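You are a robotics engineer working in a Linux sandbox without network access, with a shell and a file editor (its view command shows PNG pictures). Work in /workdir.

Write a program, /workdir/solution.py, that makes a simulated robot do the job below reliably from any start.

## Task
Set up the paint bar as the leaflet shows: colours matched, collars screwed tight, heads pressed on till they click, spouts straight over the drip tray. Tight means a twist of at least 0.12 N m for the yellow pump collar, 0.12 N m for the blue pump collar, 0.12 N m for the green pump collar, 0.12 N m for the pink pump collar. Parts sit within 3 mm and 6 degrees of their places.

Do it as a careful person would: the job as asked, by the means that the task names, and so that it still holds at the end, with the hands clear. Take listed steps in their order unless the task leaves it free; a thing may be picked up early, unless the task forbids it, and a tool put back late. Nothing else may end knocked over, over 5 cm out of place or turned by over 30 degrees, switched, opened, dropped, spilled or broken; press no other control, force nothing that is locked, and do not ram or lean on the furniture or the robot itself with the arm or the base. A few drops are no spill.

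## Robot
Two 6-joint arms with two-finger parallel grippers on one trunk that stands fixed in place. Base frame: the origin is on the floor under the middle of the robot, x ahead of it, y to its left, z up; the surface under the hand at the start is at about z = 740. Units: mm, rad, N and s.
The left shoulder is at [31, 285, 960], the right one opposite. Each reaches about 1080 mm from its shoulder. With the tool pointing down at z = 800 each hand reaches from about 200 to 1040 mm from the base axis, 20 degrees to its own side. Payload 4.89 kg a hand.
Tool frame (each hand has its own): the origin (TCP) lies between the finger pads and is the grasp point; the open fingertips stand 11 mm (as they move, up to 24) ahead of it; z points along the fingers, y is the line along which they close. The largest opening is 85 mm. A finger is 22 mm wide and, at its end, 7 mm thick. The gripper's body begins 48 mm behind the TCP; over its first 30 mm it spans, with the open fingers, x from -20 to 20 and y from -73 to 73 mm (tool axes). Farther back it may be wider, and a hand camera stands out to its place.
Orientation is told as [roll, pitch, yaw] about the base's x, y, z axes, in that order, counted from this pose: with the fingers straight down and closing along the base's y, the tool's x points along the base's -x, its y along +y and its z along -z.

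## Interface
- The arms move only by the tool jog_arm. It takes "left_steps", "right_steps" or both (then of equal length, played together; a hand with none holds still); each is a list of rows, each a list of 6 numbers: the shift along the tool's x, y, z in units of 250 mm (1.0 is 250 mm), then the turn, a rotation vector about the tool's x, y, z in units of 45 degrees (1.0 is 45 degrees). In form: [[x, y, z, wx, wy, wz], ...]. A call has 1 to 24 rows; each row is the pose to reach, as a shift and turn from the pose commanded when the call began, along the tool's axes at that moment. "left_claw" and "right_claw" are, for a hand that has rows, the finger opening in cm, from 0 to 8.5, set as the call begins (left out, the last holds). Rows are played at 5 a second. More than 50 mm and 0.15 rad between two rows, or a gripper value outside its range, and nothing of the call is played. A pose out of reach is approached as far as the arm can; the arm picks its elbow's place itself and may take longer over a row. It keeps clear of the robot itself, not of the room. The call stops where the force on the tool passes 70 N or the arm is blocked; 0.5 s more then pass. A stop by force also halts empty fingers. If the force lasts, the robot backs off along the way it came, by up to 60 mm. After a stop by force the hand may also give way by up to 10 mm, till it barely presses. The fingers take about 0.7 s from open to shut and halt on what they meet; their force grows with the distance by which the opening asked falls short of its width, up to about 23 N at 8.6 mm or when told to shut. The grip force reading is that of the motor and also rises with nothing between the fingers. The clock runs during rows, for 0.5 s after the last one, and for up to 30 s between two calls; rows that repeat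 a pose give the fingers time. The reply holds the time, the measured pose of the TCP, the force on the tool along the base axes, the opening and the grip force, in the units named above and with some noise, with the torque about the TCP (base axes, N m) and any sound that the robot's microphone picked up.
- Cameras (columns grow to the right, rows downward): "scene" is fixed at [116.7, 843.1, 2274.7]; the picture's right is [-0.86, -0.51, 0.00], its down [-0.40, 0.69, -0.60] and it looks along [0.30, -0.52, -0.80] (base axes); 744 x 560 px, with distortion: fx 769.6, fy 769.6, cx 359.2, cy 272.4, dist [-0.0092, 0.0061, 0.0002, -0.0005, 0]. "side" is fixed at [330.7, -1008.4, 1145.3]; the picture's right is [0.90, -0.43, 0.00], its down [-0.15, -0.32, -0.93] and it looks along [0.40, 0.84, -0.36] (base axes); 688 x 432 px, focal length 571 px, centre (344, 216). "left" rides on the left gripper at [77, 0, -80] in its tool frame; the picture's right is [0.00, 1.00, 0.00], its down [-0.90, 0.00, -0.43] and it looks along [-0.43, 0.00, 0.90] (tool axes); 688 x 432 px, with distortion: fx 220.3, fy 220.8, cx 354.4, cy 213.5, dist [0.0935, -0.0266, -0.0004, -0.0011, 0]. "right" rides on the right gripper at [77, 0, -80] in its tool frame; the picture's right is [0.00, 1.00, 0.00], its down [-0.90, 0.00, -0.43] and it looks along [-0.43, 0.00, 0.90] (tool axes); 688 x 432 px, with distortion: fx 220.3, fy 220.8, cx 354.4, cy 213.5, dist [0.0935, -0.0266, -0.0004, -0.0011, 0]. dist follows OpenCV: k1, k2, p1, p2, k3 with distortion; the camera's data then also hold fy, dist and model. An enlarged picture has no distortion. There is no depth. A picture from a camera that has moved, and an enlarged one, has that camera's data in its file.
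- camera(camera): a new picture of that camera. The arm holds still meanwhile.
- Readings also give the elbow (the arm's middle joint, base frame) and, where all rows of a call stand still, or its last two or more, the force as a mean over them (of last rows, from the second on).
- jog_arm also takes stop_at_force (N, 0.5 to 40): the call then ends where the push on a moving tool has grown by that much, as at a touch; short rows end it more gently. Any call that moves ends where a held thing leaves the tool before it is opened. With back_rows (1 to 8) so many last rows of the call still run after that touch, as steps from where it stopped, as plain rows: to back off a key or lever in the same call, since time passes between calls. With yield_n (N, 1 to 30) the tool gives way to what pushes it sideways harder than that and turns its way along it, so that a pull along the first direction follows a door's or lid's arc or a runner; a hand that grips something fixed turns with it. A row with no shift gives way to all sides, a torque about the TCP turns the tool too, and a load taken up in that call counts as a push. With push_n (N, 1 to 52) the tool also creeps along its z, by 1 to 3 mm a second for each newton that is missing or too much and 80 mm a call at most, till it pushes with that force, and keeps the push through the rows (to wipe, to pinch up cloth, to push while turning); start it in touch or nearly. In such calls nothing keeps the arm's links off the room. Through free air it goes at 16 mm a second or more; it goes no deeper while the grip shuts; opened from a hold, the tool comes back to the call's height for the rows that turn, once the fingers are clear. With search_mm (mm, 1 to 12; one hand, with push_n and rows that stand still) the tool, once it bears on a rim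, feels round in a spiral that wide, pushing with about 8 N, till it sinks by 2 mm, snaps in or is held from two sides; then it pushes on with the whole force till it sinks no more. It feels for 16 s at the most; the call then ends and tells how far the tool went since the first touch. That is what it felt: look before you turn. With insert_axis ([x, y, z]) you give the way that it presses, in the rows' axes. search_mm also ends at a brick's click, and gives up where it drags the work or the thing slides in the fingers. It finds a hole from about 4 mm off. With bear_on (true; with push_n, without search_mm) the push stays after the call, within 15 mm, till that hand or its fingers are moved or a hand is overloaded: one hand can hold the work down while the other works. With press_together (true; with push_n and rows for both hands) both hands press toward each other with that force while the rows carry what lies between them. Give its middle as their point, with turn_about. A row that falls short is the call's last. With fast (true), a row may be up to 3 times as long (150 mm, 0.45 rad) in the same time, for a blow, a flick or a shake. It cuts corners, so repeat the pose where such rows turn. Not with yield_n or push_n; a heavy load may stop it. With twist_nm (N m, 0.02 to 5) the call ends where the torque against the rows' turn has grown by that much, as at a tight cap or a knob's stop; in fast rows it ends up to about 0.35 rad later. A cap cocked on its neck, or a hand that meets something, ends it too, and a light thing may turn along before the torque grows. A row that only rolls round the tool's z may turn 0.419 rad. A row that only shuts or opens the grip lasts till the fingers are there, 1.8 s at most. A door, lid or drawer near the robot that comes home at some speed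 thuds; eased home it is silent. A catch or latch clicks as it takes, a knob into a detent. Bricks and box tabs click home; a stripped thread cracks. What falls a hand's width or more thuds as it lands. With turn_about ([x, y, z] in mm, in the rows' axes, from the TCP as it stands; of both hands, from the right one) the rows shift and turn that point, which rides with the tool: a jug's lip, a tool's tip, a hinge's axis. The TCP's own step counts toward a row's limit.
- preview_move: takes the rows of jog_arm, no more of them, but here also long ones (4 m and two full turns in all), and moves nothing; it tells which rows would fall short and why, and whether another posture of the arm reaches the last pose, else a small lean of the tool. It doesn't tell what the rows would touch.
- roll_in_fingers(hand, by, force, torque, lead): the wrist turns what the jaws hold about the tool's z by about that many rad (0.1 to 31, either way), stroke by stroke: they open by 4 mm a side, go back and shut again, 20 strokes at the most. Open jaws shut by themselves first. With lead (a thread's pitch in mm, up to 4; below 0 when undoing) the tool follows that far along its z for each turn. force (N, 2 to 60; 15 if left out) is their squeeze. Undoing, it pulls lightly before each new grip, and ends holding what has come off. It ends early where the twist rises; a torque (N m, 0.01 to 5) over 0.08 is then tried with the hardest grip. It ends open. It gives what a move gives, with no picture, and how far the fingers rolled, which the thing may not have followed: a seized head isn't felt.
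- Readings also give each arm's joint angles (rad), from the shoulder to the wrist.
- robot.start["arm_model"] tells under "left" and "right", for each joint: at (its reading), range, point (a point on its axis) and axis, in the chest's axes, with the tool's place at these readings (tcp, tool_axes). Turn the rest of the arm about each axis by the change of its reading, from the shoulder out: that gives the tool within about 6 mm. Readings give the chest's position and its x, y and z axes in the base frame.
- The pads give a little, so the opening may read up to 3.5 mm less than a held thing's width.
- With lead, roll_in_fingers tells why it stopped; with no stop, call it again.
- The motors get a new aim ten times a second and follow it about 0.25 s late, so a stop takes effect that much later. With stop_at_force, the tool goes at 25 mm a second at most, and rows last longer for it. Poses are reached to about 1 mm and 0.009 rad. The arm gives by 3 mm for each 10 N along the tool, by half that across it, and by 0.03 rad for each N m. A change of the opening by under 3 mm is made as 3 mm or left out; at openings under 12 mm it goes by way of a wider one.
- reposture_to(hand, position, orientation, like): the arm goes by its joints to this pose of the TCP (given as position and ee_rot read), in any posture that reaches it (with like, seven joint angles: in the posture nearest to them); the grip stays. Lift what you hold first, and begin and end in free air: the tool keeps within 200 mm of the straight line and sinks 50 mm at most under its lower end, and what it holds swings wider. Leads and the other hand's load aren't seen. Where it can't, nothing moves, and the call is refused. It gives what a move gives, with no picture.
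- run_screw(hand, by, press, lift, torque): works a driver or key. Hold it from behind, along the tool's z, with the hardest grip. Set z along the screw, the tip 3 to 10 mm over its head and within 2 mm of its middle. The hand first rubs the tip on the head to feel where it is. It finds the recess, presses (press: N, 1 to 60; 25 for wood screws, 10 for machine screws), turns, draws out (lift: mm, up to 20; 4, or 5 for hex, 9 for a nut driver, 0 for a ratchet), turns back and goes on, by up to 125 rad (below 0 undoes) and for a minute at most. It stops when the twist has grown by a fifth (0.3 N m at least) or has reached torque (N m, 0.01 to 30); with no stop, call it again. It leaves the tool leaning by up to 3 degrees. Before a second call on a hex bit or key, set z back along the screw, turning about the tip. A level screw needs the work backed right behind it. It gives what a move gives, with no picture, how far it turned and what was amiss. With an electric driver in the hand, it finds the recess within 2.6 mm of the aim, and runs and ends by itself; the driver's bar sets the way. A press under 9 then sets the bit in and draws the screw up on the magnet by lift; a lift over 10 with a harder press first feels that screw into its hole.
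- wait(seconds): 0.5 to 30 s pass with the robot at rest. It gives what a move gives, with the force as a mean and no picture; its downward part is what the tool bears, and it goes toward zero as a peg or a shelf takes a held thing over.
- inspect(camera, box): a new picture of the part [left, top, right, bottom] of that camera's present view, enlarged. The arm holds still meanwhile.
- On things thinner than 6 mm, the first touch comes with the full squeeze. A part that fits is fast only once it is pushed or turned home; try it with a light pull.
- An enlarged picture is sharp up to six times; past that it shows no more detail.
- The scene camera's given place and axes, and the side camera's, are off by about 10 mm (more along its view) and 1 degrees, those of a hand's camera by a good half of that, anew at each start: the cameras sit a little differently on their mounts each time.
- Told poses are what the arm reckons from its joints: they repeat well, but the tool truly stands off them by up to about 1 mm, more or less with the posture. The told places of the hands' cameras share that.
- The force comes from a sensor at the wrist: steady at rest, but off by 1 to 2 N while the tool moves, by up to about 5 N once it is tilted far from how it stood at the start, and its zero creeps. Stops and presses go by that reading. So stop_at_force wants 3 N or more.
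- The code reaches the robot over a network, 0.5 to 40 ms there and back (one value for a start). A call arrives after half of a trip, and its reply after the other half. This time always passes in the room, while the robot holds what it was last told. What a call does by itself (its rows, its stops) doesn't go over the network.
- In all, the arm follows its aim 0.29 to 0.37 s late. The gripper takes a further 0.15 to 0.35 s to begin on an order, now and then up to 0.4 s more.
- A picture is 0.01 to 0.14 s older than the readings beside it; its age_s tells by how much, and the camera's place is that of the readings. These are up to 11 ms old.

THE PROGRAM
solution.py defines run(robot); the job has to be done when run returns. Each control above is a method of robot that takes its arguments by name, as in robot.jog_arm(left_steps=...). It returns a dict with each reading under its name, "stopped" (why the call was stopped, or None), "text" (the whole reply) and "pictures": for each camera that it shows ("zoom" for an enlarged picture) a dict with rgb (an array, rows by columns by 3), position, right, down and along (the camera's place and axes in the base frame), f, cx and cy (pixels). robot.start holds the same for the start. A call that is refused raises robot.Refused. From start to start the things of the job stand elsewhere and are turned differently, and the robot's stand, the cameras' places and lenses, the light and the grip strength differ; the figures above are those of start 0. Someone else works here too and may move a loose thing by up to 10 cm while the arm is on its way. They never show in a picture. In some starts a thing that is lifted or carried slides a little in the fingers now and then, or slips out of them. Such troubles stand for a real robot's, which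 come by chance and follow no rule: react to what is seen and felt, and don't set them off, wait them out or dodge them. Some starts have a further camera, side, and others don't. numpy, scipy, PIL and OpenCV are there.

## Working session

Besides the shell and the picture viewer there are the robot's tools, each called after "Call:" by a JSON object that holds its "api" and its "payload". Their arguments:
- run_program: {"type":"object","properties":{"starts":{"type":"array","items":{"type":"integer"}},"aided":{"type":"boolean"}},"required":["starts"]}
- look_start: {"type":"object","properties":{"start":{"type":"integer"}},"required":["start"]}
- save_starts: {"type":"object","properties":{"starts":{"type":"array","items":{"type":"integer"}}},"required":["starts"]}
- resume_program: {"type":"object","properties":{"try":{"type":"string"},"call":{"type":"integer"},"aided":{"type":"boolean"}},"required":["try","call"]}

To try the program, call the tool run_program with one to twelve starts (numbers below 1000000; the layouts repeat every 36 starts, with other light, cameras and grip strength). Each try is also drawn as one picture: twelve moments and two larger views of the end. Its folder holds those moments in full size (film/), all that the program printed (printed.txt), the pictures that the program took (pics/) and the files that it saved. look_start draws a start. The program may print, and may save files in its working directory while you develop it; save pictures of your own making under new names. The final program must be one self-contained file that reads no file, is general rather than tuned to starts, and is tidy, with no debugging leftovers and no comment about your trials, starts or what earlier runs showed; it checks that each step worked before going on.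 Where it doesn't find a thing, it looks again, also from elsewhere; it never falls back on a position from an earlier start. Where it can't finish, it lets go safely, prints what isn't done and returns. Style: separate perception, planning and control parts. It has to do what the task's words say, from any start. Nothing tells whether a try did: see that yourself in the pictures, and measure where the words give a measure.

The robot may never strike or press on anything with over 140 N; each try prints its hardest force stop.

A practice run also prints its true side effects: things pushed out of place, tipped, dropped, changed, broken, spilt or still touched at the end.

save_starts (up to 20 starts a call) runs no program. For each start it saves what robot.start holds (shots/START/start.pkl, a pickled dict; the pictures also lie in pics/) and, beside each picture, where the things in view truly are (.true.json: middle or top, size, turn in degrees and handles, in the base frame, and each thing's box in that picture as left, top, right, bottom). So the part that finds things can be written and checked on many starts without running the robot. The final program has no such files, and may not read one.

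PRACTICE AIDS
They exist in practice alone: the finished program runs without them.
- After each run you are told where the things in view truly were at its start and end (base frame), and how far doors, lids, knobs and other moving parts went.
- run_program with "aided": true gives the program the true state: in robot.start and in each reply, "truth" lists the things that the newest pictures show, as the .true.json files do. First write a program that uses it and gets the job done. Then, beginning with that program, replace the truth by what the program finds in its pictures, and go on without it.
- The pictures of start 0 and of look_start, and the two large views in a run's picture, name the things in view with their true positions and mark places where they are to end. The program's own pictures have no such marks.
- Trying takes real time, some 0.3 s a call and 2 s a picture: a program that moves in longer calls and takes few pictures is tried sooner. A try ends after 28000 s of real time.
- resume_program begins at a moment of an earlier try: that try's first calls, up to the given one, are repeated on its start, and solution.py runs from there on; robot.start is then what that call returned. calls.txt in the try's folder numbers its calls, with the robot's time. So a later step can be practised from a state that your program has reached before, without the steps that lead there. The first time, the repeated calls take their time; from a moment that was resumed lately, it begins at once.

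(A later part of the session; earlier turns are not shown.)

```bash
cd /workdir && sed -n 300,600p src/50_job.py
```

```text
        rise = FITTINGS[part.kind].overview - height
        return Target(shift(z=height) @ scene.places(part), rise, (scene.stand, scene.base_of(part)), True)

    def height_of(self, part):
        """How far the held part is above its place."""
        return (self.hand.tool @ self.load.held)[2, 3] - self.scene.nearest_place(part)[2, 3]

    def is_in(self, part):
        """Whether the held part has gone so far into what takes it that it is to stay."""
        offset = (self.hand.tool @ self.load.held - self.scene.nearest_place(part))[:3, 3]
        return norm(offset[:2]) < 10 and (offset[2] <= FITTINGS[part.kind].entered
                                          or part.kind == "head" and self.hand.clicked)

    def line_up(self, part):
        """Looks at the held part and its place, and brings it straight down till they nearly meet."""
        scene, hand, (meeting, _, overview, _) = self.scene, self.hand, FITTINGS[part.kind]
        half_x, half_y = {"bottle": (62, 62), "tray": (50, 170)}.get(part.kind, (32, 32))
        surroundings = block((-half_x, half_x), (-half_y, half_y), (-12, 28))
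        for _ in range(3):
            view = self.check_load(carry(scene.nearest_place(part), surroundings))
            self.check_stand(view)
            if part.kind == "head":
                scene.confirm(scene.base_of(part), view, UNMOVED)
            tool = scene.nearest_place(part) @ inv(self.load.held)
            if hand.arm.spare(shift(z=meeting) @ tool) < 0 or angle_between(tool[:3, 2], -UP) > STEEPEST + 6:
                raise Trouble(f"the {part.name} has turned too far in the fingers")
            level = shift(z=max(hand.aim[2, 3] - tool[2, 3], meeting + 8)) @ tool
            if mismatch(part, part.pose, level @ self.load.held) < 20:
                break
            self.travel(shift(z=overview) @ tool)
        hand.go(level)
        if not hand.go(shift(z=meeting + 3) @ tool, 5, stop_at_force=6) and self.height_of(part) > meeting + 6:
            raise Trouble(f"the {part.name} met something on its way down")

    def insert(self, part):
        """Lowers the held part into what takes it."""
        hand, (meeting, _, overview, push) = self.hand, FITTINGS[part.kind]
        for attempt in range(3):
            self.line_up(part)
            hand.lower(meeting + 7, 4.5, 3)
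            if self.height_of(part) > meeting - 2 and (attempt or part.kind != "pump"):
                hand.feel_in(9, 6 if part.kind == "pump" else 3 + 1.5 * attempt)
            if self.height_of(part) <= meeting - 2 and (part.kind == "head" or not self.is_in(part)):
                hand.lower(self.height_of(part) + 0.7 * push, push, 27 / push)
            self.check_grip()
            if self.is_in(part):
                return
            hand.go(shift(z=overview - self.height_of(part)) @ hand.aim)
        raise Trouble(f"the {part.name} does not go in")

    def check_seat(self, part):
        """Looks whether a part that has been let go stands at its place."""
        scene, tray = self.scene, part.kind == "tray"
        view = self.look_over(part) if tray else self.hand.look()
        scene.confirm(scene.stand, view)
        if not (scene.confirm(part, view, PUT_LEVEL if tray else JUST_PUT) and scene.note_seating(part)):
            self.missing.add(part)
            raise Moved(f"the {part.name} is not seen at its place")

    def seat(self, part, plan):
        """Carries a part to its place and leaves it there."""
        self.pick(part, plan)
        self.travel(shift(z=self.target(part).rise) @ plan.goal @ plan.grasp.tool)
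        self.insert(part)
        if part.kind == "head" and self.hand.clicked:
            self.fastened.add(part)
        self.let_go()
        self.check_seat(part)

    # ---- screwing and pressing ---------------------------------------------------------

    def turn_collar(self, pump, gripping, degrees, torque, pushing):
        """One stroke: grips the collar, turns it and lets go; gives the highest torque that is certain."""
        hand, centre = self.hand, pump.pose[:3, 3]
        upright = gripping[2, 2] < -0.999
        if not hand.go(frame(centre) @ gripping, 5, stop_at_force=8):
            raise Trouble(f"the fingers met something at the {pump.name}")
        slack = hand.twist_about(centre)
        hand.grip(0)
        if not 28 < hand.gap < 37:
            raise Trouble(f"the fingers missed the {pump.name}")
        guards, step = {}, 2.5
        if pushing:
            guards, step = {"push_n": 4, "insert_axis": (-gripping[2, :3]).tolist()}, 15 if upright else 8
            hand.send(np.zeros((3, 6)), **guards)
        axis = (hand.aim @ inv(gripping))[:3, 3]
        before = hand.twist_about(axis) - slack
        free = hand.sweep(axis, degrees, step, THREAD_LEAD, twist_nm=torque, **guards)
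        if not free and "torque" not in hand.reply["stopped"]:
            raise Trouble(f"the hand was stopped at the {pump.name}: {hand.reply['stopped']}")
        twist = hand.twist_about(axis) - slack if free else before - np.sign(degrees) * torque
        moved = twist_of(hand.tool @ inv(gripping))
        pump.pose = frame(np.r_[centre[:2], max(moved[2], self.scene.nearest_place(pump)[2, 3])])
        hand.grip(43)
        back = np.sign(degrees) * np.degrees(moved[5])
        hand.sweep(axis, -np.sign(degrees) * ((back + 10) % 360 - 10), 23 if upright else 8)
        return abs(twist)

    def screw(self, pump):
        """Runs a pump's collar down its bottle's thread and tightens it."""
        scene = self.scene
        stroke = plan_stroke(pump, self.arms, scene.known, self.active)
        if stroke is None:
            raise Trouble(f"no hand can turn the {pump.name}")
        hand, gripping = self.use(stroke.arm), turn("z", stroke.start) @ stroke.grip
        self.travel(hand.arm.within_reach(frame(pump.pose[:3, 3]) @ gripping @ shift(z=-45), 1), 48)
        self.check_stand(hand.look())
        pump.pose = frame(np.r_[scene.nearest_place(pump)[:2, 3], pump.pose[2, 3]])
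        hand.go(hand.arm.within_reach(shift(z=22) @ pump.pose @ gripping, -2))
        for _ in range(int(1500 / stroke.span) + 3):
            if self.turn_collar(pump, gripping, 15 - stroke.span, 0.1, True) > 0.07 \
                    and self.turn_collar(pump, gripping, -30, TIGHTENING, False) > TIGHT:
                break
        else:
            raise Trouble(f"the {pump.name} does not get tight")
        self.back_off()
        self.check_seat(pump)
        if scene.misplacement(pump)[1] > 3:
            raise Moved(f"the {pump.name} is stuck above its seat")
        pump.pose = scene.nearest_place(pump)
        self.fastened.add(pump)

    def press(self, head):
        """Presses a head home with the shut fingertips."""
        arm, tool = plan_press(head, self.arms, self.scene.known, self.active)
        hand = self.use(arm)
        self.travel(shift(z=25) @ tool, 0)
        hand.go(shift(z=6) @ tool)
        if not hand.lower(22, 4, 2):
            raise Trouble(f"the fingertips missed the {head.name}")
        hand.send(np.zeros((8, 6)), push_n=26, insert_axis=(-hand.aim[2, :3]).tolist())
        self.fastened.add(head)
        self.back_off(45)
        hand.grip(60)
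        head.pose = shift(z=-self.scene.misplacement(head)[1] / 2) @ head.pose
        self.check_seat(head)

    def straighten(self, head):
        """Turns a head on its stem till the spout points straight over the tray."""
        place = self.scene.nearest_place(head)
        plan = plan_transfer(head, Target(place[None], 0, (), True), self.arms, self.scene.known, self.active)
        if plan is None:
            raise Trouble(f"no hand can turn the {head.name}")
        self.take(head, plan)
        self.hand.sweep(head.pose[:3, 3], np.degrees(twist_of(place @ inv(head.pose))[5]), 8)
        self.let_go()
        self.check_seat(head)

    # ---- the order of the work ---------------------------------------------------------

    def finishing(self, part):
        """What a seated part still needs: a method that does it, or None."""
        if part.kind == "pump" and part not in self.fastened:
            return self.screw
        if part.kind == "head":
            _, height, _, turned = self.scene.misplacement(part)
            if part not in self.fastened or height > 3.5:
                return self.press
            if turned > 3:
                return self.straighten
        return None

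    def done(self, part):
        return part in self.scene.seated and part not in self.missing and not self.finishing(part)

    def next_step(self, parts):
        """The part that is easiest to go on with, and a function that does its next step."""
        scene = self.scene
        if scene.stand in self.missing:
            return parts[0], partial(self.look_for, scene.stand)
        for part in parts:
            if part in self.missing:
                return part, partial(self.look_for, part)
        for part in parts:
            if part in scene.seated:
                return part, partial(self.finishing(part), part)
        blockers = {part: in_the_way(part, self.target(part), scene.known) for part in parts}
        for planner, action in ((plan_transfer, self.seat), (plan_relay, self.relay)):
            plans = [(planner(part, self.target(part), self.arms, scene.known, self.active), part)
                     for part in parts if not blockers[part]]
            plans = [entry for entry in plans if entry[0]]
            if plans:
                plan, part = min(plans, key=lambda entry: entry[0].cost)
                return part, partial(action, part, plan)
        return self.make_room(parts, sum(blockers.values(), []))

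    def make_room(self, parts, blockers):
        """A step, and the body that it is for, after which one of these stuck parts may go on."""
        scene = self.scene
        loose = [other for other in scene.known if other in scene.parts and other not in scene.seated]
        crowds = {part: beside(part, loose) for part in parts}
        for other in blockers + sum(crowds.values(), []):
            if other in loose and self.effort[other] < PATIENCE:
                if other in self.missing:
                    return other, partial(self.look_for, other)
                if plan := plan_relay(other, None, self.arms, scene.known, self.active):
                    return other, partial(self.relay, other, plan)
        for part in parts:
            light = [other for other in crowds[part] if other.kind in ("pump", "head")]
            firm = [other for other in scene.known if other not in light]
            if light and (plan := plan_relay(part, None, self.arms, firm, self.active)):
                return part, partial(self.relay, part, plan, light)
        for part in parts if scene.holder.pose is not None else ():
            if plan := plan_freeing(part, scene.holder, self.arms, scene.known):
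                return part, partial(self.free, part, plan)
        return None, None

    def attempt(self, part, step):
        """Does one step for a part, and clears up if it fails."""
        self.effort[part] += 0.3
        try:
            step()
        except Trouble as trouble:
            print(trouble)
            if isinstance(trouble, Lost):
                self.effort[part] += 3
            elif not isinstance(trouble, Moved):
                self.effort[part] += 0.7
                self.recover(part)

    def do_all(self, parts):
        """Works at these parts till each is done or has failed too often."""
        scene = self.scene
        while True:
            left = [part for part in parts if not self.done(part) and self.effort[part] < PATIENCE
                    and (scene.base_of(part) is scene.stand or self.done(scene.base_of(part)))]
            part, step = self.next_step(left) if left else (None, None)
            if part is None:
                return
            self.attempt(part, step)

    def bring_forward(self):
        """Fetches small parts from behind the stand that would be out of reach once it is full."""
        scene, future = self.scene, self.scene.when_finished()
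        for part in [*scene.pumps.values(), *scene.heads.values()]:
            if part in self.missing or part.pose[0, 3] < scene.stand.pose[0, 3]:
                continue
            later, now = (plan_relay(part, None, self.arms, bodies, self.active) for bodies in (future, scene.known))
            if now and (not later or later.cost > now.cost + 6):
                self.attempt(part, partial(self.relay, part, now))

    def inspect(self):
        """Looks the whole bar over, and notes heads that are no longer as they were left."""
        scene, arm = self.scene, self.active or self.arms[0]
        tools = poses_round(arm, carry(scene.stand.pose, UP * 130)[0])
        for view in self.views_from(arm, tools, carry(scene.stand.pose, STAND.box * (1, 1, 4))):
            self.check_stand(view)
            for head in scene.heads.values():
                if head in scene.seated and not scene.confirm(head, view, SWIVELLED):
                    self.missing.add(head)
            return

    def run(self):
        scene = self.scene
        self.survey()
        self.bring_forward()
        for _ in range(3):
            for parts in (scene.bottles.values(), scene.pumps.values(), [scene.tray], scene.heads.values()):
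                self.do_all(list(parts))
            self.inspect()
            if all(map(self.done, scene.parts)):
                break


def run(robot):
    job = Job(robot)
    for step in (job.run, job.return_holder, job.park):
        try:
            step()
        except Trouble as trouble:
            print(trouble)
    undone = [part.name for part in job.scene.parts if not job.done(part)]
    undone += ["putting the holder back"] * (job.holder_home is not None)
    print("Not done: " + ", ".join(undone) if undone else "The paint bar is set up.")
```

```bash
cd /workdir && for f in dev/build.sh dev/ed.py dev/tr.sh dev/hook.py dev/drop.py dev/pl2.py dev/lib.py; do echo "### $f"; cat $f; done; ls dev; ls
```

```text
### dev/build.sh
#!/bin/bash
cd /workdir; cat src/[0-9]*.py > /tmp/sol.py
for x in "$@"; do cat dev/$x.py >> /tmp/sol.py; done
python -m py_compile /tmp/sol.py && cp /tmp/sol.py solution.py && wc -l solution.py; python -m pyflakes /tmp/sol.py 2>/dev/null
exit 0
### dev/ed.py
def edit(p,*pairs):
    p='/workdir/'+p; s=open(p).read()
    for a,b in zip(pairs[::2],pairs[1::2]):
        assert s.count(a)==1,(p,a,s.count(a))
        s=s.replace(a,b)
    open(p,'w').write(s)
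def between(p,a,b,new):
    """replace from the start of a up to (not including) b"""
    p='/workdir/'+p; s=open(p).read(); assert s.count(a)==1,(a,s.count(a))
    i=s.index(a); j=s.index(b,i+len(a)) if b else len(s)
    open(p,'w').write(s[:i]+new+s[j:])
M,P,L,C,J='src/10_models.py','src/20_perception.py','src/30_planning.py','src/40_control.py','src/50_job.py'
### dev/tr.sh
#!/bin/bash
# tr.sh run from-call to-call [grep -v pattern]
awk -v a=$2 -v b=$3 '{s=substr($0,9,4)+0; if(s>=a&&s<=b)print}' /workdir/runs/$1/trace.txt | sed -E 's/stopped in row/STOP/; s/\((left|right) hand\): the//; s/; the comm.*//; s/  +/ /g; s/\[ /[/g; s/(left|right)_claw/claw/; s/stop_at_force/saf/; s/force on the tool changed by as much as was asked/force/' | tr -d "'" | grep -v -E "${4:-^$}" | cut -c1-${W:-185}
### dev/hook.py


# ---------------- DEV HOOK ----------------
import pickle as _pk, time as _tm, traceback as _tb, functools as _ft, builtins as _bi
np.set_printoptions(precision=1,suppress=True,linewidth=200)
_F=open('trace.txt','w'); _LOG=[]; _S={'t':0,'n':0,'truth':{},'job':None,'depth':0,'t0':_tm.time()}
def _w(*a): _bi.print(f"{_S['t']:6.1f} #{_S['n']:3d}"+' '*_S['depth'],*a,file=_F,flush=True)
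class _Abort(Exception): pass
def print(*a):
    _bi.print(f"[{_S['t']:.0f}s #{_S['n']}]",*a); _w('PRINT',*a); _S['p']=_S.get('p',0)+(1+2*('not to be seen' in str(a[0])))*('moved' not in str(a[0]))
    if (_S['p']>7 or _S['t']>1300) and 'done' not in str(a[0]) and 'set up' not in str(a[0]): raise _Abort()
def _fmt(a):
    if isinstance(a,Body): return a.name
    if isinstance(a,Transfer):
        return f"<{a.arm.name} w{a.grasp.width:.0f}/{a.grasp.opening:.0f} c{a.cost:.1f} place-lean {angle_between((a.goal@a.grasp.tool)[:3,2],-UP):.0f} exit {a.exit[-1][:3,3]} goal {a.goal[:3,3]}>"
    if isinstance(a,np.ndarray) and a.shape==(4,4): t=twist_of(a); return f"{t[:3]}/{np.degrees(t[3:])}"
    if isinstance(a,(float,np.floating)): return f'{a:.2f}'
    if isinstance(a,(int,bool,np.bool_,type(None),str)): return str(a)
    return '.'
def _true(b):
    for n,t in _S['truth'].items():
        if (b.colour or '') in n and {'pump':'collar','stand':'bar stand'}.get(b.kind,b.kind) in n:
            c=carry(b.pose,np.array({'bottle':(0,0,49.5),'pump':(0,0,-25),'head':(23.5,0,10.2),'tray':(0,0,10),'stand':(0,0,18),'holder':(0,0,40)}.get(b.kind,(0,0,132))))[0]
            return f"est-true {c-t['centre']} true {t['centre']} yaw {t['yaw']} tilt {t['tilt']}"
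    return ''
class _Proxy:
    def __init__(s,r): s._r=r; s.start=r.start; s.Refused=r.Refused; _S['truth'].update({t['name']:t for t in r.start.get('truth') or []})
    def __getattr__(s,name):
        def call(**k):
            r=getattr(s._r,name)(**k); _S['n']+=1; _S['t']=r.get('time',_S['t'])
            _S['truth'].update({t['name']:t for t in r.get('truth') or []})
            if name=='jog_arm':
                h='left' if 'left_steps' in k else 'right'; rows=np.array(k[h+'_steps'])
                ex=[l for l in r['text'].split('\n') if not l.startswith(('left','right','chest','time'))]
                _w(' >',h[0],len(rows),{a:b for a,b in k.items() if 'steps' not in a and 'axis' not in a} or '',r[h+'_position'],np.degrees(r[h+'_ee_rot']),'F',r[h+'_ft_force'],'Tz',r[h+'_ft_torque'][2],'gap',r[h+'_finger_gap'],' | '.join(ex)[:150])
            return r
        return call
def _wrap(cls,name,after=None,quiet=False):
    f=getattr(cls,name)
    @_ft.wraps(f)
    def g(self,*a,**k):
        if not quiet: _w(name,*map(_fmt,a))
        _S['depth']+=1
        try: r=f(self,*a,**k)
        finally: _S['depth']-=1
        if after: after(self,r,*a)
        return r
    setattr(cls,name,g)
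for _n in ('survey','look_for','pick','let_go','lay_down','relay','recover','line_up','insert','seat','screw','put_aside','set_down','withdraw','park','press','straighten','inspect','slide_holder','free','return_holder','bring_forward'):
    if hasattr(Job,_n): _wrap(Job,_n)
_ag=agreement
def agreement(b,v,s): _S['q']=_ag(b,v,s); return _S['q']
_fd=find
def find(*a): r=_fd(*a); _S['q']=r[0]; return r
def _after(tag):
    return lambda s,r,b,*a:_w(tag,b.name,_fmt(r),f"q={_S.get('q',0):.2f}",*((_fmt(b.pose),_true(b)) if b.pose is not None else ()))
_wrap(Scene,'locate',_after('locate'),True); _wrap(Scene,'confirm',_after('confirm'),True)
_wrap(Scene,'in_hand',lambda s,r,b,v,held:_w('in_hand',b.name,f"q={_ag([b.at(v.tool@r)],[v],s.known):.2f}",*((_fmt(r@inv(held)),'d',r[:3,3]-held[:3,3],_true(b.at(v.tool@r))) if r is not None else ('LOST',))),True)
_wrap(Job,'turn_collar',lambda s,r,b,g,d,t,p:_w('stroke',d,'twist %.2f'%r,'z %.1f'%b.pose[2,3]),True)
_wrap(Scene,'note_seating',lambda s,r,b:_w('seating',b.name,r,np.array(s.misplacement(b))),True)
#,lambda s,r,b:_w('misplacement',b.name,np.array(r)),True)
_vi=View.__init__
def _view_init(self,camera,picture,tool,gap):
    _vi(self,camera,picture,tool,gap); j=_S['job']
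    pic=dict(picture); pic['rgb']=cv2.imencode('.png',pic['rgb'])[1]
    _LOG.append(dict(n=_S['n'],hand='left' if j.hands[0].camera is camera else 'right',pic=pic,tool=tool,gap=gap,correction=camera.correction,gains=camera.gains,
        poses={b.name:b.pose for b in j.scene.known},truth=list(_S['truth'].values()),load=j.load and (j.load[0].name,j.load[2])))
    _w('view',len(_LOG)-1,'zoom %.1f'%self.zoom)
View.__init__=_view_init
_ji=Job.__init__
def _job_init(self,robot): _ji(self,robot); _S['job']=self
Job.__init__=_job_init
_run=run
def run(robot):
    try: _run(_Proxy(robot))
    except _Abort: _bi.print('ABORT')
    except Exception: _bi.print(_tb.format_exc()[-900:]); _w(_tb.format_exc())
    finally:
        _pk.dump(_LOG,open('log.pkl','wb')); _bi.print('wall',round(_tm.time()-_S['t0']),'cpu',round(_tm.process_time()),'views',len(_LOG))
### dev/drop.py

# ---- dev experiment: drop parts, then right them
def print(*a):
    _bi.print(f"[{_S['t']:.0f}s #{_S['n']}]",*a); _w('PRINT',*a)
    if _S['t']>1000: raise _Abort()
def _tr(b):
    for n,t in _S['truth'].items():
        if (b.colour or '') in n and {'pump':'collar'}.get(b.kind,b.kind) in n: return f"{t['centre']} tilt {t['tilt']}"
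def _exp(self):
    self.survey(); sc=self.scene; rng=np.random.default_rng(int(abs(sc.stand.pose[0,3]+sc.stand.pose[1,3])))
    heads=sorted(sc.heads.values(),key=lambda b:b.pose[0,3])[:3]; bottles=sorted(sc.bottles.values(),key=lambda b:b.pose[0,3])[:2]
    for n in range(40):
        b=heads[n%3]
        def drop():
            if b in self.missing: self.look_for(b)
            plan=plan_relay(b,None,self.arms,sc.known,self.active)
            if not plan: raise Lost('no plan to drop '+b.name)
            self.pick(b,plan); arm=self.hand.arm
            for _ in range(600):
                t=tool_at(plan.goal[:3,3]+(0,0,rng.uniform(55,110)),rng.uniform(0,360),rng.uniform(-80,80))@turn('x',rng.uniform(-50,50))
                if angle_between((t@self.load.held)[:3,2],UP)>(55 if b.kind=='head' else 35) and arm.spare(t)>10 and min(clearance(arm,t[None],70,sc.others(b),carry(self.load.held,b.shape.skin),cap=40))[0]>22 and angle_between(t[:3,2],-UP)<75: break
            self.travel(t); self.hand.grip(70); self.load=None; b.pose=plan.goal; self.missing.add(b)
        self.attempt(b,drop); msg=[]
        for k in range(5):
            if b in self.missing: self.attempt(b,partial(self.look_for,b))
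            msg.append(f"est {angle_between(b.pose[:3,2],UP):.0f} true {_tr(b)}")
            if b in self.missing or b.pose[2,2]>.98 and b.pose[2,3]<TABLE+4: break
            plan=plan_relay(b,None,self.arms,sc.known,self.active)
            if not plan: msg.append('NOPLAN'); break
            msg.append(f"w{plan.grasp.width:.0f} t{angle_between(plan.goal[:3,2],UP):.0f} l{angle_between((plan.goal@plan.grasp.tool)[:3,2],-UP):.0f}")
            self.attempt(b,partial(self.relay,b,plan))
        print(b.name,' > '.join(msg))
Job.run=_exp
### dev/pl2.py
# kinematic run of the whole job on true layouts
exec(open('/workdir/dev/lib.py').read())
class FH:
    def __init__(s,arm): s.arm=arm; s.name=arm.name; s.aim=s.tool=parking(arm); s.gap=85
    def play(s,tools,gap=None,**k): s.aim=s.tool=tools[-1]; s.gap=s.gap if gap is None else gap; return True
    def go(s,tool,*a,**k):
        if s.arm.spare(tool)<-6: OUT.append('REACH')
        s.aim=s.tool=tool; return True
    def grip(s,g): s.gap=g
def desc(p,b):
    pk=b.pose@p.grasp.tool; pl=p.goal@p.grasp.tool
    return f"{b.name} {p.arm.name[0]} w{p.grasp.width:.0f}/{p.grasp.opening:.0f} {angle_between(pk[:3,2],-UP):.0f}>{angle_between(pl[:3,2],-UP):.0f} c{p.cost:.0f}"
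class Dry(Job):
    def __init__(s,i,edit=None):
        s.arms=arms_of(i); s.hands=[FH(a) for a in s.arms]; s.scene=sc=Scene(); s.hand=s.load=None; s.missing=set(); s.fastened=set()
        s.effort=dict.fromkeys(sc.parts+[sc.holder],0.); B=true_scene(i); sc.pockets={c:3-k for k,c in enumerate(COLOURS)}; s.holder_home=None
        for b in [sc.stand,sc.room,sc.leaflet,sc.holder]+sc.parts:
            if b.name in B: sc.put(b,B[b.name].pose)
            else: OUT.append('no '+b.name); s.missing.add(b)
    def survey(s): pass
    def inspect(s): pass
    def look_for(s,b):
        if b.pose is None: raise Lost('lost '+b.name)
        s.missing.discard(b)
    def take(s,b,p):
        s.use(p.arm); s.travel(b.pose@p.grasp.tool@BACKING[-1],p.grasp.opening); s.hand.go(b.pose@p.grasp.tool); s.hand.gap=p.grasp.width
        s.load=Load(b,p.grasp,inv(p.grasp.tool),b.pose)
    def check_grip(s): pass
    def check_load(s,p): pass
    def recover(s,b): s.load=None
    def lay_down(s,pose):
        s.travel(s.hand.arm.within_reach(shift(z=50)@pose@inv(s.load.held),0)); s.hand.go(pose@inv(s.load.held)); b=s.load.body; s.let_go()
        if b.kind=='head':
            yaw=np.degrees(np.arctan2(pose[1,0],pose[0,0])); base=shift(*pose[:2,3],TABLE)@turn('z',yaw)
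            side=FALLEN['head'][int(pose[2,1]<0)]; yaw-=np.degrees(np.arctan2(side[1,0],side[0,0]))
            b.pose=base if pose[2,2]>.7 else shift(*pose[:2,3],TABLE)@turn('z',yaw)@side if pose[2,2]>-.7 else pose; OUT[-1]+=' t%.0f'%angle_between(pose[:3,2],UP)
    def slide_holder(s,p):
        h=s.scene.holder; P0=h.pose; OUT.append('slide '+desc(p,h)+str(twist_of(p.goal)[[0,1,5]]-twist_of(P0)[[0,1,5]])); s.pick(h,p); s.hand.go(shift(z=-3)@s.hand.aim); s.let_go()
        for b in s.scene.parts:
            if distances(b.pose[None,:3,3]*(1,1,0)+UP*(TABLE+4),[h.at(P0)],1)[0]<0: b.pose=h.pose@inv(P0)@b.pose
    def relay(s,b,p,l=()): OUT.append('relay '+'BRUSH '*bool(l)+desc(p,b)); Job.relay(s,b,p,l)
    def seat(s,b,p):
        if p.cost>11: OUT.append(desc(p,b))
        s.pick(b,p); s.travel(shift(z=s.target(b).rise)@p.goal@p.grasp.tool); s.hand.go(p.goal@p.grasp.tool); s.let_go(); s.scene.note_seating(b)
        if b.kind=='head': s.fastened.add(b); plan_press(b,s.arms,s.scene.known)
    def screw(s,b):
        st=plan_stroke(b,s.arms,s.scene.known,s.active)
        if not st: raise Lost('NOSTROKE')
        if st.span<300: OUT.append(f'stroke {b.colour} {st.span}/{angle_between(st.grip[:3,2],-UP):.0f}')
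        h=s.use(st.arm); g=turn('z',st.start)@st.grip
        s.travel(h.arm.within_reach(frame(b.pose[:3,3])@g@shift(z=-45),1),48); b.pose=s.scene.nearest_place(b); h.go(frame(b.pose[:3,3])@g); h.gap=43; s.back_off(); s.fastened.add(b)
_pr=print
def print(*a): OUT.append('!'+str(a[0]))
if __name__=='__main__':
  for i in map(int,sys.argv[1:]) if sys.argv[1:] else range(36):
    OUT=[]; t0=time.time(); j=Dry(i); j.run(); j.return_holder(); j.park()
    _pr(i,f'{time.time()-t0:.0f}s','; '.join(OUT),*['UNDONE '+p.name for p in j.scene.parts if not j.done(p)],flush=True)
### dev/lib.py
import os; os.environ["OMP_NUM_THREADS"]="1"; os.environ["OPENBLAS_NUM_THREADS"]="1"
import sys,time; sys.path.insert(0,'/workdir/dev')
from common import *
for _f in sorted(glob.glob('/workdir/src/[0-9]*.py')): exec(compile(open(_f).read(),_f,'exec'))
np.set_printoptions(precision=2,suppress=True,linewidth=170)
PAL=np.array([(0,0,0),(0,0,0),(110,110,110),(255,255,255),(200,150,90),(90,40,20),(255,230,0),(30,80,255),(0,180,0),(255,110,180)],np.uint8)
def true_body(t):
    n=t['name']; c=np.array(t['centre'],float); yaw=t['yaw']; col=next((k for k in COLOURS if k in n),None)
    if 'holder' in n: return Body('holder',None,shift(c[0],c[1],TABLE)@turn('z',yaw+90))
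    if 'stand' in n: return Body('stand',None,shift(c[0],c[1],TABLE)@turn('z',yaw+90))
    if 'tray' in n: return Body('tray',None,shift(c[0],c[1],c[2]-10)@turn('z',yaw+90))
    if 'bottle' in n: return Body('bottle',col,shift(*c)@turn('z',yaw)@turn('x',t['tilt'])@shift(z=-49.3))
    if 'collar' in n: return Body('pump',col,shift(*c)@turn('z',yaw)@turn('x',t['tilt'])@shift(z=25))
    if 'head' in n: return Body('head',col,shift(*c)@turn('z',yaw-90)@shift(-23.5,0,-10.2))
    if 'leaf' in n or 'card' in n: return Body('leaflet',None,shift(c[0],c[1],TABLE)@turn('z',yaw+90))
def true_bodies(things):
    return {b.name:b for b in map(true_body,things) if b}
def load_views(path):
    L=pickle.load(open(path,'rb')); cams={}; V=[]; th={}
    for l in L:
        if l['hand'] not in cams: cams[l['hand']]=Camera(l['pic'])
        v=View(cams[l['hand']],l['pic'],l['tool'],l.get('gap',85)); v.hand=l['hand']; V.append(v)
        th.update({t['name']:t for t in l.get('truth') or []})
    return V,cams,th
def overlay(view,bodies,scenery=None,scale=1):
    im=cv2.resize(view.rgb,None,fx=scale,fy=scale,interpolation=cv2.INTER_CUBIC)
    for b in bodies:
        line=trace(view,b,[o for o in (scenery or bodies) if o.name!=b.name],True)
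        if not len(line.points): continue
        off,w=find_edges(view,line,2.5); off[w==0]=np.nan
        for p,o,d in zip(line.pixels,off,line.depths):
            c=(0,0,255) if np.isnan(o) else (0,255,0) if abs(o)<max(1,.9*view.f/d) else (255,0,0)
            x,y=((p+.5)*scale-.5).round().astype(int); im[y:y+1+(scale>1),x:x+1+(scale>1)]=c
    return im
def true_scene(i):
    th=truth(i); B=true_bodies(th.values())
    if 'stand' not in B: B['stand']=Body('stand',None,shift(859,-40,TABLE))
    S=B['stand'].pose
    if 'holder' not in B: B['holder']=Body('holder',None,shift(949,-306,TABLE) if i==4 else S@shift(90,-335))
    if 'leaflet' not in B: B['leaflet']=Body('leaflet',None,S@shift(315,-25,0))
    B['room']=Body('room',None,S)
    if i==14: B['green pump'].pose=B['green pump'].pose@shift(z=-50)@turn('x',180)
    return B
def level_pump(b):
    z=b.pose[:3,2]; y=unit(np.cross(UP,z)) if abs(z[2])<.999 else b.pose[:3,1]
    P=b.pose.copy(); P[:3,:3]=np.c_[np.cross(y,z),y,z]; b.pose=P
class Log:
    def __init__(s,run):
        s.L=pickle.load(open(f'/workdir/runs/{run}/log.pkl','rb')); s.cams={}
        for l in s.L:
            l['pic']['rgb']=cv2.imdecode(l['pic']['rgb'],1)
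            if l['hand'] not in s.cams: s.cams[l['hand']]=Camera(l['pic'])
        s.final={l['hand']:l['correction'] for l in s.L}
    def view(s,i,final=True):
        l=s.L[i]; c=s.cams[l['hand']]; c.correction=s.final[l['hand']] if final else l['correction']
        return View(c,l['pic'],l['tool'],l['gap'])
    def scene(s,i):
        sc=Scene()
        for b in [sc.stand,sc.room,sc.leaflet,sc.holder]+sc.parts: b.pose=s.L[i]['poses'].get(b.name)
        sc.pockets={c:3-k for k,c in enumerate(COLOURS)}
        sc.by={b.name:b for b in [sc.stand,sc.room,sc.leaflet,sc.holder]+sc.parts}
        return sc
    def truth(s,i): return true_bodies(s.L[i]['truth'])
def arms_of(i): s=start(i%36); return [Arm(h,s) for h in('left','right')]
def by_call(G,n): return [i for i,l in enumerate(G.L) if l['n']==n][0]
def show(G,n,names=None,est=False):
    i=by_call(G,n); v=G.view(i); T={b.name:b for b in G.scene(i).known} if est else G.truth(i)
    im=overlay(v,[b for k,b in T.items() if k!='room' and (names is None or k in names)],[b for k,b in T.items() if k!='room'])
    cv2.putText(im,str(n),(30,30),0,.7,(255,0,0),2); return im
COLS={'yellow':(200,180,0),'blue':(30,80,255),'green':(0,150,0),'pink':(255,80,160),None:(90,60,30)}
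def topdown(bodies,extra=(),x0=400,x1=1200,y0=-650,y1=650,s=0.6,title=''):
    im=np.full((int((x1-x0)*s),int((y1-y0)*s),3),255,np.uint8)
    px=lambda P:np.c_[(y1-P[:,1])*s,(x1-P[:,0])*s].round().astype(np.int32)
    for b in bodies:
        if b.kind=='room': continue
        for p in b.shape.solids: cv2.polylines(im,[cv2.convexHull(px(carry(b.pose,p.corners)))],True,COLS[b.colour],1)
    for pose,shape in extra:
        for p in shape.solids: cv2.polylines(im,[cv2.convexHull(px(carry(pose,p.corners)))],True,(255,0,0),1)
    cv2.putText(im,str(title),(10,25),0,.7,(0,0,0),2)
    return im
build.sh
col.py
collect.py
common.py
drop.py
e1.py
e2.py
e3.py
e4.py
ed.py
g1.py
g2.py
g3.py
geo.py
he_left0.npy
he_right0.npy
hook.py
last.py
lib.py
maps.py
p1.py
pl1.py
pl2.py
pl3.py
rs.py
t1.py
t2.py
t3.py
t4.py
t5.py
tr.sh
xlib.py
xlib2.py
dev
pics
runs
shots
solution.py
src
start0
view
```

```bash
cd /workdir && ls runs | tail -30; cat runs/018_start4/printed.txt; W=210 dev/tr.sh 018_start4 85 150 'view|seating'
```

```text
011_start17
011_start25
011_start3
012_start0
012_start17
012_start3
013_start25
013_start31
013_start4
014_start14
014_start20
014_start31
015_start16
015_start3
015_start30
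016_start15
016_start3
016_start30
017_start2
017_start21
017_start22
017_start24
017_start5
017_start8
018_start16
018_start25
018_start27
018_start29
018_start33
018_start4
[220s #113] the pink pump is not seen at its place
[420s #213] the right hand was stopped on its way: stopped in row 15 (right hand): the held thing left the tool; the commanded pose is now the measured one
[436s #222] something has moved at the blue pump
[449s #231] the blue pump has turned too far in the fingers
[458s #234] the right hand was stopped on its way: stopped in row 9 (right hand): the arm was blocked (forearm on something outside); the commanded pose is now the measured one
[924s #477] The paint bar is set up.
wall 859 cpu 76 views 87
 166.7 # 85 > l 1 {claw: 0.0} [917.0, 391.3, 814.3] [-0.1 -11.9 11.9] F [-0.1, 0.0, 0.3] Tz 0.02 gap 46.1 
 168.4 # 86 > l 5 [916.9, 391.4, 862.6] [-0.1 -11.9 11.9] F [-0.3, 0.1, -2.5] Tz -0.01 gap 46.1 
 173.1 # 87 > l 20 [840.1, -57.3, 909.3] [0.2 -11.8 -0.3] F [-0.3, 0.4, -1.9] Tz 0.01 gap 46.1 
 173.9 # 88 > l 1 [839.2, -56.9, 891.1] [0.2 -11.8 -0.3] F [-0.1, 0.4, -1.9] Tz 0.01 gap 46.1 
 173.9 # 88 insert pink bottle
 173.9 # 88 line_up pink bottle
 173.9 # 89 in_hand pink bottle q=0.80 [-0.2 0.8 0.2]/[0.2 0.2 0.1] d [0. 0.6 0.2] est-true [0.1 -0.1 0.6] true [841.0, -56.0, 866.0] yaw 90.0 tilt 0
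 173.9 # 89 confirm stand 0.88 q=0.88 [809. 60.4 740.2]/[-0.1 0. -0. ] est-true [-0. 0.4 0.2] true [809.0, 60.0, 758.0] yaw -90.0 tilt 0
 176.3 # 90 > l 1 [839.3, -57.4, 891.6] [-0.1 -12.3 0.3] F [-0.2, 0.0, -1.9] Tz 0.02 gap 46.1 
 178.6 # 91 > l 8 {saf: 6} [838.9, -57.2, 853.2] [0. -12.2 0.3] F [-0.3, 0.3, -2.1] Tz 0.01 gap 46.1 
 181.6 # 92 > l 12 {saf: 4.5} [839.5, -57.6, 822.3] [0. -12.2 0.3] F [-0.1, 0.4, -2.0] Tz 0.01 gap 46.1 STOP 12 force
 181.6 # 92 let_go
 182.9 # 93 > l 1 {claw: 5.8} [839.5, -57.6, 822.5] [0. -12.2 0.3] F [-0.1, 0.3, 0.1] Tz 0.01 gap 58.3 
 184.1 # 94 > l 3 [826.6, -57.4, 880.7] [0.1 -12. 0.2] F [-0.5, 0.4, -0.7] Tz 0.0 gap 58.3 
 184.1 # 95 confirm stand 0.81 q=0.81 [809.2 60.4 740.1]/[-0.1 -0. -0.1] est-true [0.2 0.4 0.1] true [809.0, 60.0, 758.0] yaw -90.0 tilt 0
 184.1 # 95 confirm pink bottle 0.93 q=0.93 [841.7 -57. 749. ]/[-0.2 -0.5 0.1] est-true [0.3 0.1 1.5] true [841.0, -57.0, 797.0] yaw 90.0 tilt 0
 184.1 # 95 seat pink pump <right w33/50 c8.3 place-lean 35 exit [-42.1 -5.5 46.4] goal [840.9 -56.5 850.3]>
 184.1 # 95 pick pink pump <right w33/50 c8.3 place-lean 35 exit [-42.1 -5.5 46.4] goal [840.9 -56.5 850.3]>
 184.1 # 95 park
 188.5 # 96 > l 17 {claw: 8.5} [470.7, 489.1, 1092.4] [0.2 -10.1 -0.1] F [-0.5, 0.3, -0.1] Tz 0.01 gap 85.3 
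 193.1 # 97 > r 20 {claw: 5.0} [742.8, -329.6, 873.1] [-24. 36.4 96.8] F [0.7, -0.3, 0.3] Tz -0.04 gap 50.5 
 195.1 # 98 > r 7 {claw: 5.0} [833.5, -276.8, 799.7] [0.1 54.1 130.9] F [0.7, -0.3, 1.6] Tz -0.04 gap 50.5 
 195.1 # 99 confirm pink pump 0.89 q=0.89 [872.4 -321.3 756.5]/[-96.9 44.4 98.9] est-true [-1.3 -0.2 0. ] true [890.0, -340.0, 756.0] yaw -139.0 tilt 88
 196.1 #100 > r 1 [844.3, -288.7, 789.0] [0. 54.1 130.7] F [1.0, 0.3, 1.5] Tz -0.1 gap 50.5 
 198.3 #101 > r 8 {saf: 6} [864.8, -312.9, 764.2] [0.3 53.6 131. ] F [1.0, -0.5, 0.9] Tz -0.06 gap 49.9 
 200.4 #102 > r 1 {claw: 0.0} [864.8, -312.9, 764.1] [0.3 53.6 131. ] F [1.1, -0.4, 1.3] Tz -0.06 gap 32.5 
 202.2 #103 > r 6 [822.6, -318.5, 810.3] [0.3 53.6 131. ] F [1.3, -0.7, 1.1] Tz -0.08 gap 32.5 
 206.9 #104 > r 20 [830.9, -114.0, 944.6] [-25.6 -25.5 46.3] F [0.5, -0.4, 0.8] Tz 0.05 gap 32.5 
 208.5 #105 > r 5 [833.2, -59.4, 959.6] [-0.1 -34.9 15.1] F [0.7, -1.0, 1.7] Tz 0.11 gap 32.5 
 208.5 #105 insert pink pump
 208.5 #105 line_up pink pump
 208.5 #106 in_hand pink pump q=0.89 [1.2 0.1 1.1]/[0.4 0.1 -0.3] d [1.2 0. 1.1] est-true [-0.2 -0.9 -0.5] true [840.0, -57.0, 922.0] yaw 92.0 tilt 1
 208.5 #106 confirm stand 0.88 q=0.88 [808.6 59.7 740. ]/[-0.1 -0. -0.2] est-true [-0.4 -0.3 0. ] true [809.0, 60.0, 758.0] yaw -90.0 tilt 0
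 209.5 #107 > r 1 [833.3, -59.6, 959.7] [0.7 -35.6 14.2] F [1.5, -0.6, 1.6] Tz 0.1 gap 32.5 
 210.9 #108 > r 4 {saf: 6} [833.2, -58.6, 943.1] [0.7 -35.6 14.2] F [1.0, -0.7, 1.5] Tz 0.1 gap 32.5 
 215.6 #109 > r 20 {saf: 4.5} [833.6, -58.5, 884.9] [0.7 -35.5 14.2] F [0.5, -1.2, 1.0] Tz 0.12 gap 32.5 
 217.7 #110 > r 11 {saf: 4.5} [833.5, -59.1, 869.3] [0.7 -35.5 14.6] F [1.2, -0.6, 0.9] Tz 0.09 gap 32.5 STOP 8 force
 217.7 #110 let_go
 218.9 #111 > r 1 {claw: 4.5} [833.3, -59.1, 869.4] [0.7 -35.5 14.7] F [1.2, -0.9, 1.1] Tz 0.12 gap 45.2 
 220.1 #112 > r 3 [799.7, -68.5, 918.2] [0.7 -35.5 14.6] F [1.0, 0.3, 1.3] Tz 0.02 gap 45.2 
 220.1 #113 confirm stand 0.80 q=0.80 [808.7 59.4 740.1]/[-0.1 -0. -0.2] est-true [-0.3 -0.6 0.1] true [809.0, 60.0, 758.0] yaw -90.0 tilt 0
 220.1 #113 confirm pink pump 0.00 q=0.39 [840.3 -57.1 856.3]/[0.1 -0.2 15. ] est-true [-0.6 -0.1 6.3] true [841.0, -57.0, 825.0] yaw 91.0 tilt 0
 220.1 #113 PRINT the pink pump is not seen at its place
 220.1 #113 look_for pink pump
 221.9 #114 > r 5 {claw: 8.5} [807.6, -56.3, 1096.4] [-0.1 -14.8 -0.3] F [0.4, 0.2, 0.4] Tz -0.02 gap 85.3 
 225.2 #116 > r 13 {claw: 8.5} [835.0, -90.0, 1095.9] [-0.1 -14.8 80. ] F [0.1, -0.4, 1.0] Tz 0.03 gap 85.3 
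 225.2 #117 locate pink pump True q=0.70 [840. -57.7 851.3]/[-0.1 0.5 15.1] est-true [-1.3 -0.8 1.3] true [841.0, -57.0, 825.0] yaw 91.0 tilt 0
 225.2 #117 screw pink pump
 230.2 #118 > r 16 {claw: 4.8} [839.6, -57.1, 911.8] [-0.2 0.1 179.9] F [-0.3, 0.2, 0.3] Tz 0.02 gap 48.4 
 230.2 #119 confirm stand 0.82 q=0.82 [808.9 59.7 739.8]/[-0.1 0. -0.1] est-true [-0.1 -0.3 -0.2] true [809.0, 60.0, 758.0] yaw -90.0 tilt 0
 231.2 #120 > r 1 [840.0, -57.0, 890.0] [0.3 0. 179.8] F [0.5, 0.2, 0.8] Tz 0.02 gap 48.4 
 232.8 #121 > r 5 {saf: 8} [840.3, -56.9, 866.6] [0.3 0. 179.8] F [0.3, -0.1, 0.1] Tz 0.02 gap 48.4 
 234.8 #122 > r 1 {claw: 0.0} [840.4, -57.0, 866.7] [0.3 0. 179.8] F [0.1, -0.4, 0.3] Tz 0.02 gap 32.8 
 236.1 #123 > r 3 {push_n: 4} [840.4, -57.0, 866.7] [0.2 0. 179.8] F [-0.5, -0.6, 3.9] Tz 0.02 gap 32.8 
 241.1 #124 > r 22 {twist_nm: 0.1, push_n: 4} [840.7, -57.7, 864.2] [0.1 0.1 -134.9] F [-0.4, 0.0, 4.3] Tz 0.04 gap 32.8 
 242.5 #125 > r 1 {claw: 4.3} [840.6, -57.4, 861.9] [0.1 0.1 -135. ] F [0.3, -0.3, -0.2] Tz 0.02 gap 43.2 
 246.0 #126 > r 14 [840.0, -57.1, 862.2] [0. 0. -179.6] F [-1.0, -0.1, -0.4] Tz 0.01 gap 43.2 
 246.0 #126 stroke -315 twist 0.02 z 848.2
 246.8 #127 > r 1 {saf: 8} [840.0, -57.3, 863.4] [0. 0. -179.8] F [-0.1, 0.0, -0.2] Tz 0.0 gap 43.2 
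 248.9 #128 > r 1 {claw: 0.0} [840.6, -56.9, 863.5] [0.1 -0.1 179.8] F [0.6, -1.0, 0.3] Tz 0.02 gap 32.8 
 250.2 #129 > r 3 {push_n: 4} [840.7, -57.0, 863.2] [0.1 0. 179.8] F [-0.3, -1.0, 5.4] Tz 0.01 gap 32.8 
 255.2 #130 > r 22 {twist_nm: 0.1, push_n: 4} [840.8, -57.2, 860.6] [0.3 -0.2 -135.2] F [-1.3, -2.0, 4.6] Tz 0.04 gap 32.8 
 257.0 #131 > r 1 {claw: 4.3} [840.7, -57.2, 860.6] [0.3 -0.2 -135.2] F [-0.8, -0.1, -0.5] Tz 0.01 gap 43.2 
 261.3 #132 > r 14 [840.3, -57.0, 857.0] [-0.2 -0.5 -179.9] F [0.5, 0.1, -0.5] Tz 0.02 gap 43.2 
 261.3 #132 stroke -315 twist 0.04 z 844.6
 262.2 #133 > r 1 {saf: 8} [840.4, -57.1, 861.2] [0.1 -0.1 -179.9] F [0.0, -0.1, -0.1] Tz 0.01 gap 43.2 
 263.4 #134 > r 1 {claw: 0.0} [840.4, -57.1, 861.4] [0.1 -0.1 -179.9] F [0.2, -0.1, 0.3] Tz 0.01 gap 32.8 
 264.6 #135 > r 3 {push_n: 4} [840.5, -57.1, 861.3] [0.1 0. -179.9] F [-0.8, -0.3, 5.4] Tz 0.02 gap 32.8 
 269.1 #136 > r 22 {twist_nm: 0.1, push_n: 4} [841.1, -57.6, 859.0] [0.3 -0.1 -79.8] F [-0.8, 1.2, 0.3] Tz -0.13 gap 32.8 STOP 20 torque grew by the amount asked
 270.3 #137 > r 1 {claw: 4.3} [841.1, -57.7, 859.0] [0.3 -0.1 -78.5] F [-0.1, -0.5, 0.0] Tz 0.0 gap 42.9 
 273.4 #138 > r 12 [839.4, -57.6, 859.2] [0.6 -0.2 -178.9] F [0.0, 0.4, -1.0] Tz 0.01 gap 42.9 
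 273.4 #138 stroke -315 twist 0.11 z 843.0
 274.2 #139 > r 1 {saf: 8} [840.9, -57.4, 859.2] [0.1 0. -179.5] F [0.1, 0.5, 0.6] Tz 0.01 gap 42.9 
 276.3 #140 > r 1 {claw: 0.0} [840.9, -57.4, 859.3] [0.1 0. -179.5] F [0.5, 0.0, 0.8] Tz 0.01 gap 32.5 
 278.0 #141 > r 13 {twist_nm: 0.2} [840.9, -57.3, 859.2] [0.1 0. 171.2] F [0.8, 1.2, 0.4] Tz -0.01 gap 32.5 STOP 5 torque grew by the amount asked
 279.2 #142 > r 1 {claw: 4.3} [840.9, -57.3, 859.2] [0.1 0. 171.2] F [0.9, 1.0, 0.2] Tz 0.01 gap 43.2 
 280.1 #143 > r 1 [840.9, -57.3, 859.2] [0.1 0. -179.9] F [-0.2, 0.2, -0.4] Tz 0.02 gap 43.2 
 280.1 #143 stroke -30 twist 0.20 z 843.2
 281.3 #144 > r 3 [840.5, -57.6, 918.9] [0.1 0. 180. ] F [-0.1, 0.6, -0.2] Tz 0.01 gap 43.2 
 281.3 #145 confirm stand 0.79 q=0.79 [808.9 59.6 739.8]/[-0.1 0. -0.1] est-true [-0.1 -0.3 -0.2] true [809.0, 60.0, 758.0] yaw -90.0 tilt 0
 281.3 #145 confirm pink pump 0.67 q=0.67 [840.7 -57.5 842.1]/[-1. -0.6 0.4] est-true [-0.1 -1. -0.9] true [841.0, -57.0, 818.0] yaw -84.0 tilt 0
 281.3 #145 relay green pump <right w33/50 c1.1 place-lean 0 exit [0. 0. 49.] goal [512.5 18.3 756.5]>
 281.3 #145 pick green pump <right w33/50 c1.1 place-lean 0 exit [0. 0. 49.] goal [512.5 18.3 756.5]>
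 291.2 #146 > r 20 {claw: 5.0} [860.4, -254.1, 902.7] [-0.4 0.2 36. ] F [-0.3, -0.7, -0.3] Tz 0.02 gap 50.5 
 295.9 #147 > r 20 {claw: 5.0} [878.2, -441.3, 872.5] [-0.1 -0.8 -100.7] F [0.8, -0.2, -0.3] Tz 0.02 gap 50.5 
 296.9 #148 > r 2 {claw: 5.0} [878.6, -441.2, 829.7] [-0.1 -0.8 -100.6] F [-0.3, -0.7, 0.4] Tz 0.02 gap 50.5 
 296.9 #149 confirm green pump 0.84 q=0.84 [878.5 -442.7 755.7]/[75.9 62.7 -78.1] est-true [-0.8 -0.2 -1. ] true [884.0, -418.0, 756.0] yaw -12.0 tilt 88
 297.8 #150 > r 1 [879.2, -440.9, 810.4] [0.1 -1.6 -101.1] F [0.0, -0.6, -0.1] Tz 0.02 gap 50.5 
```

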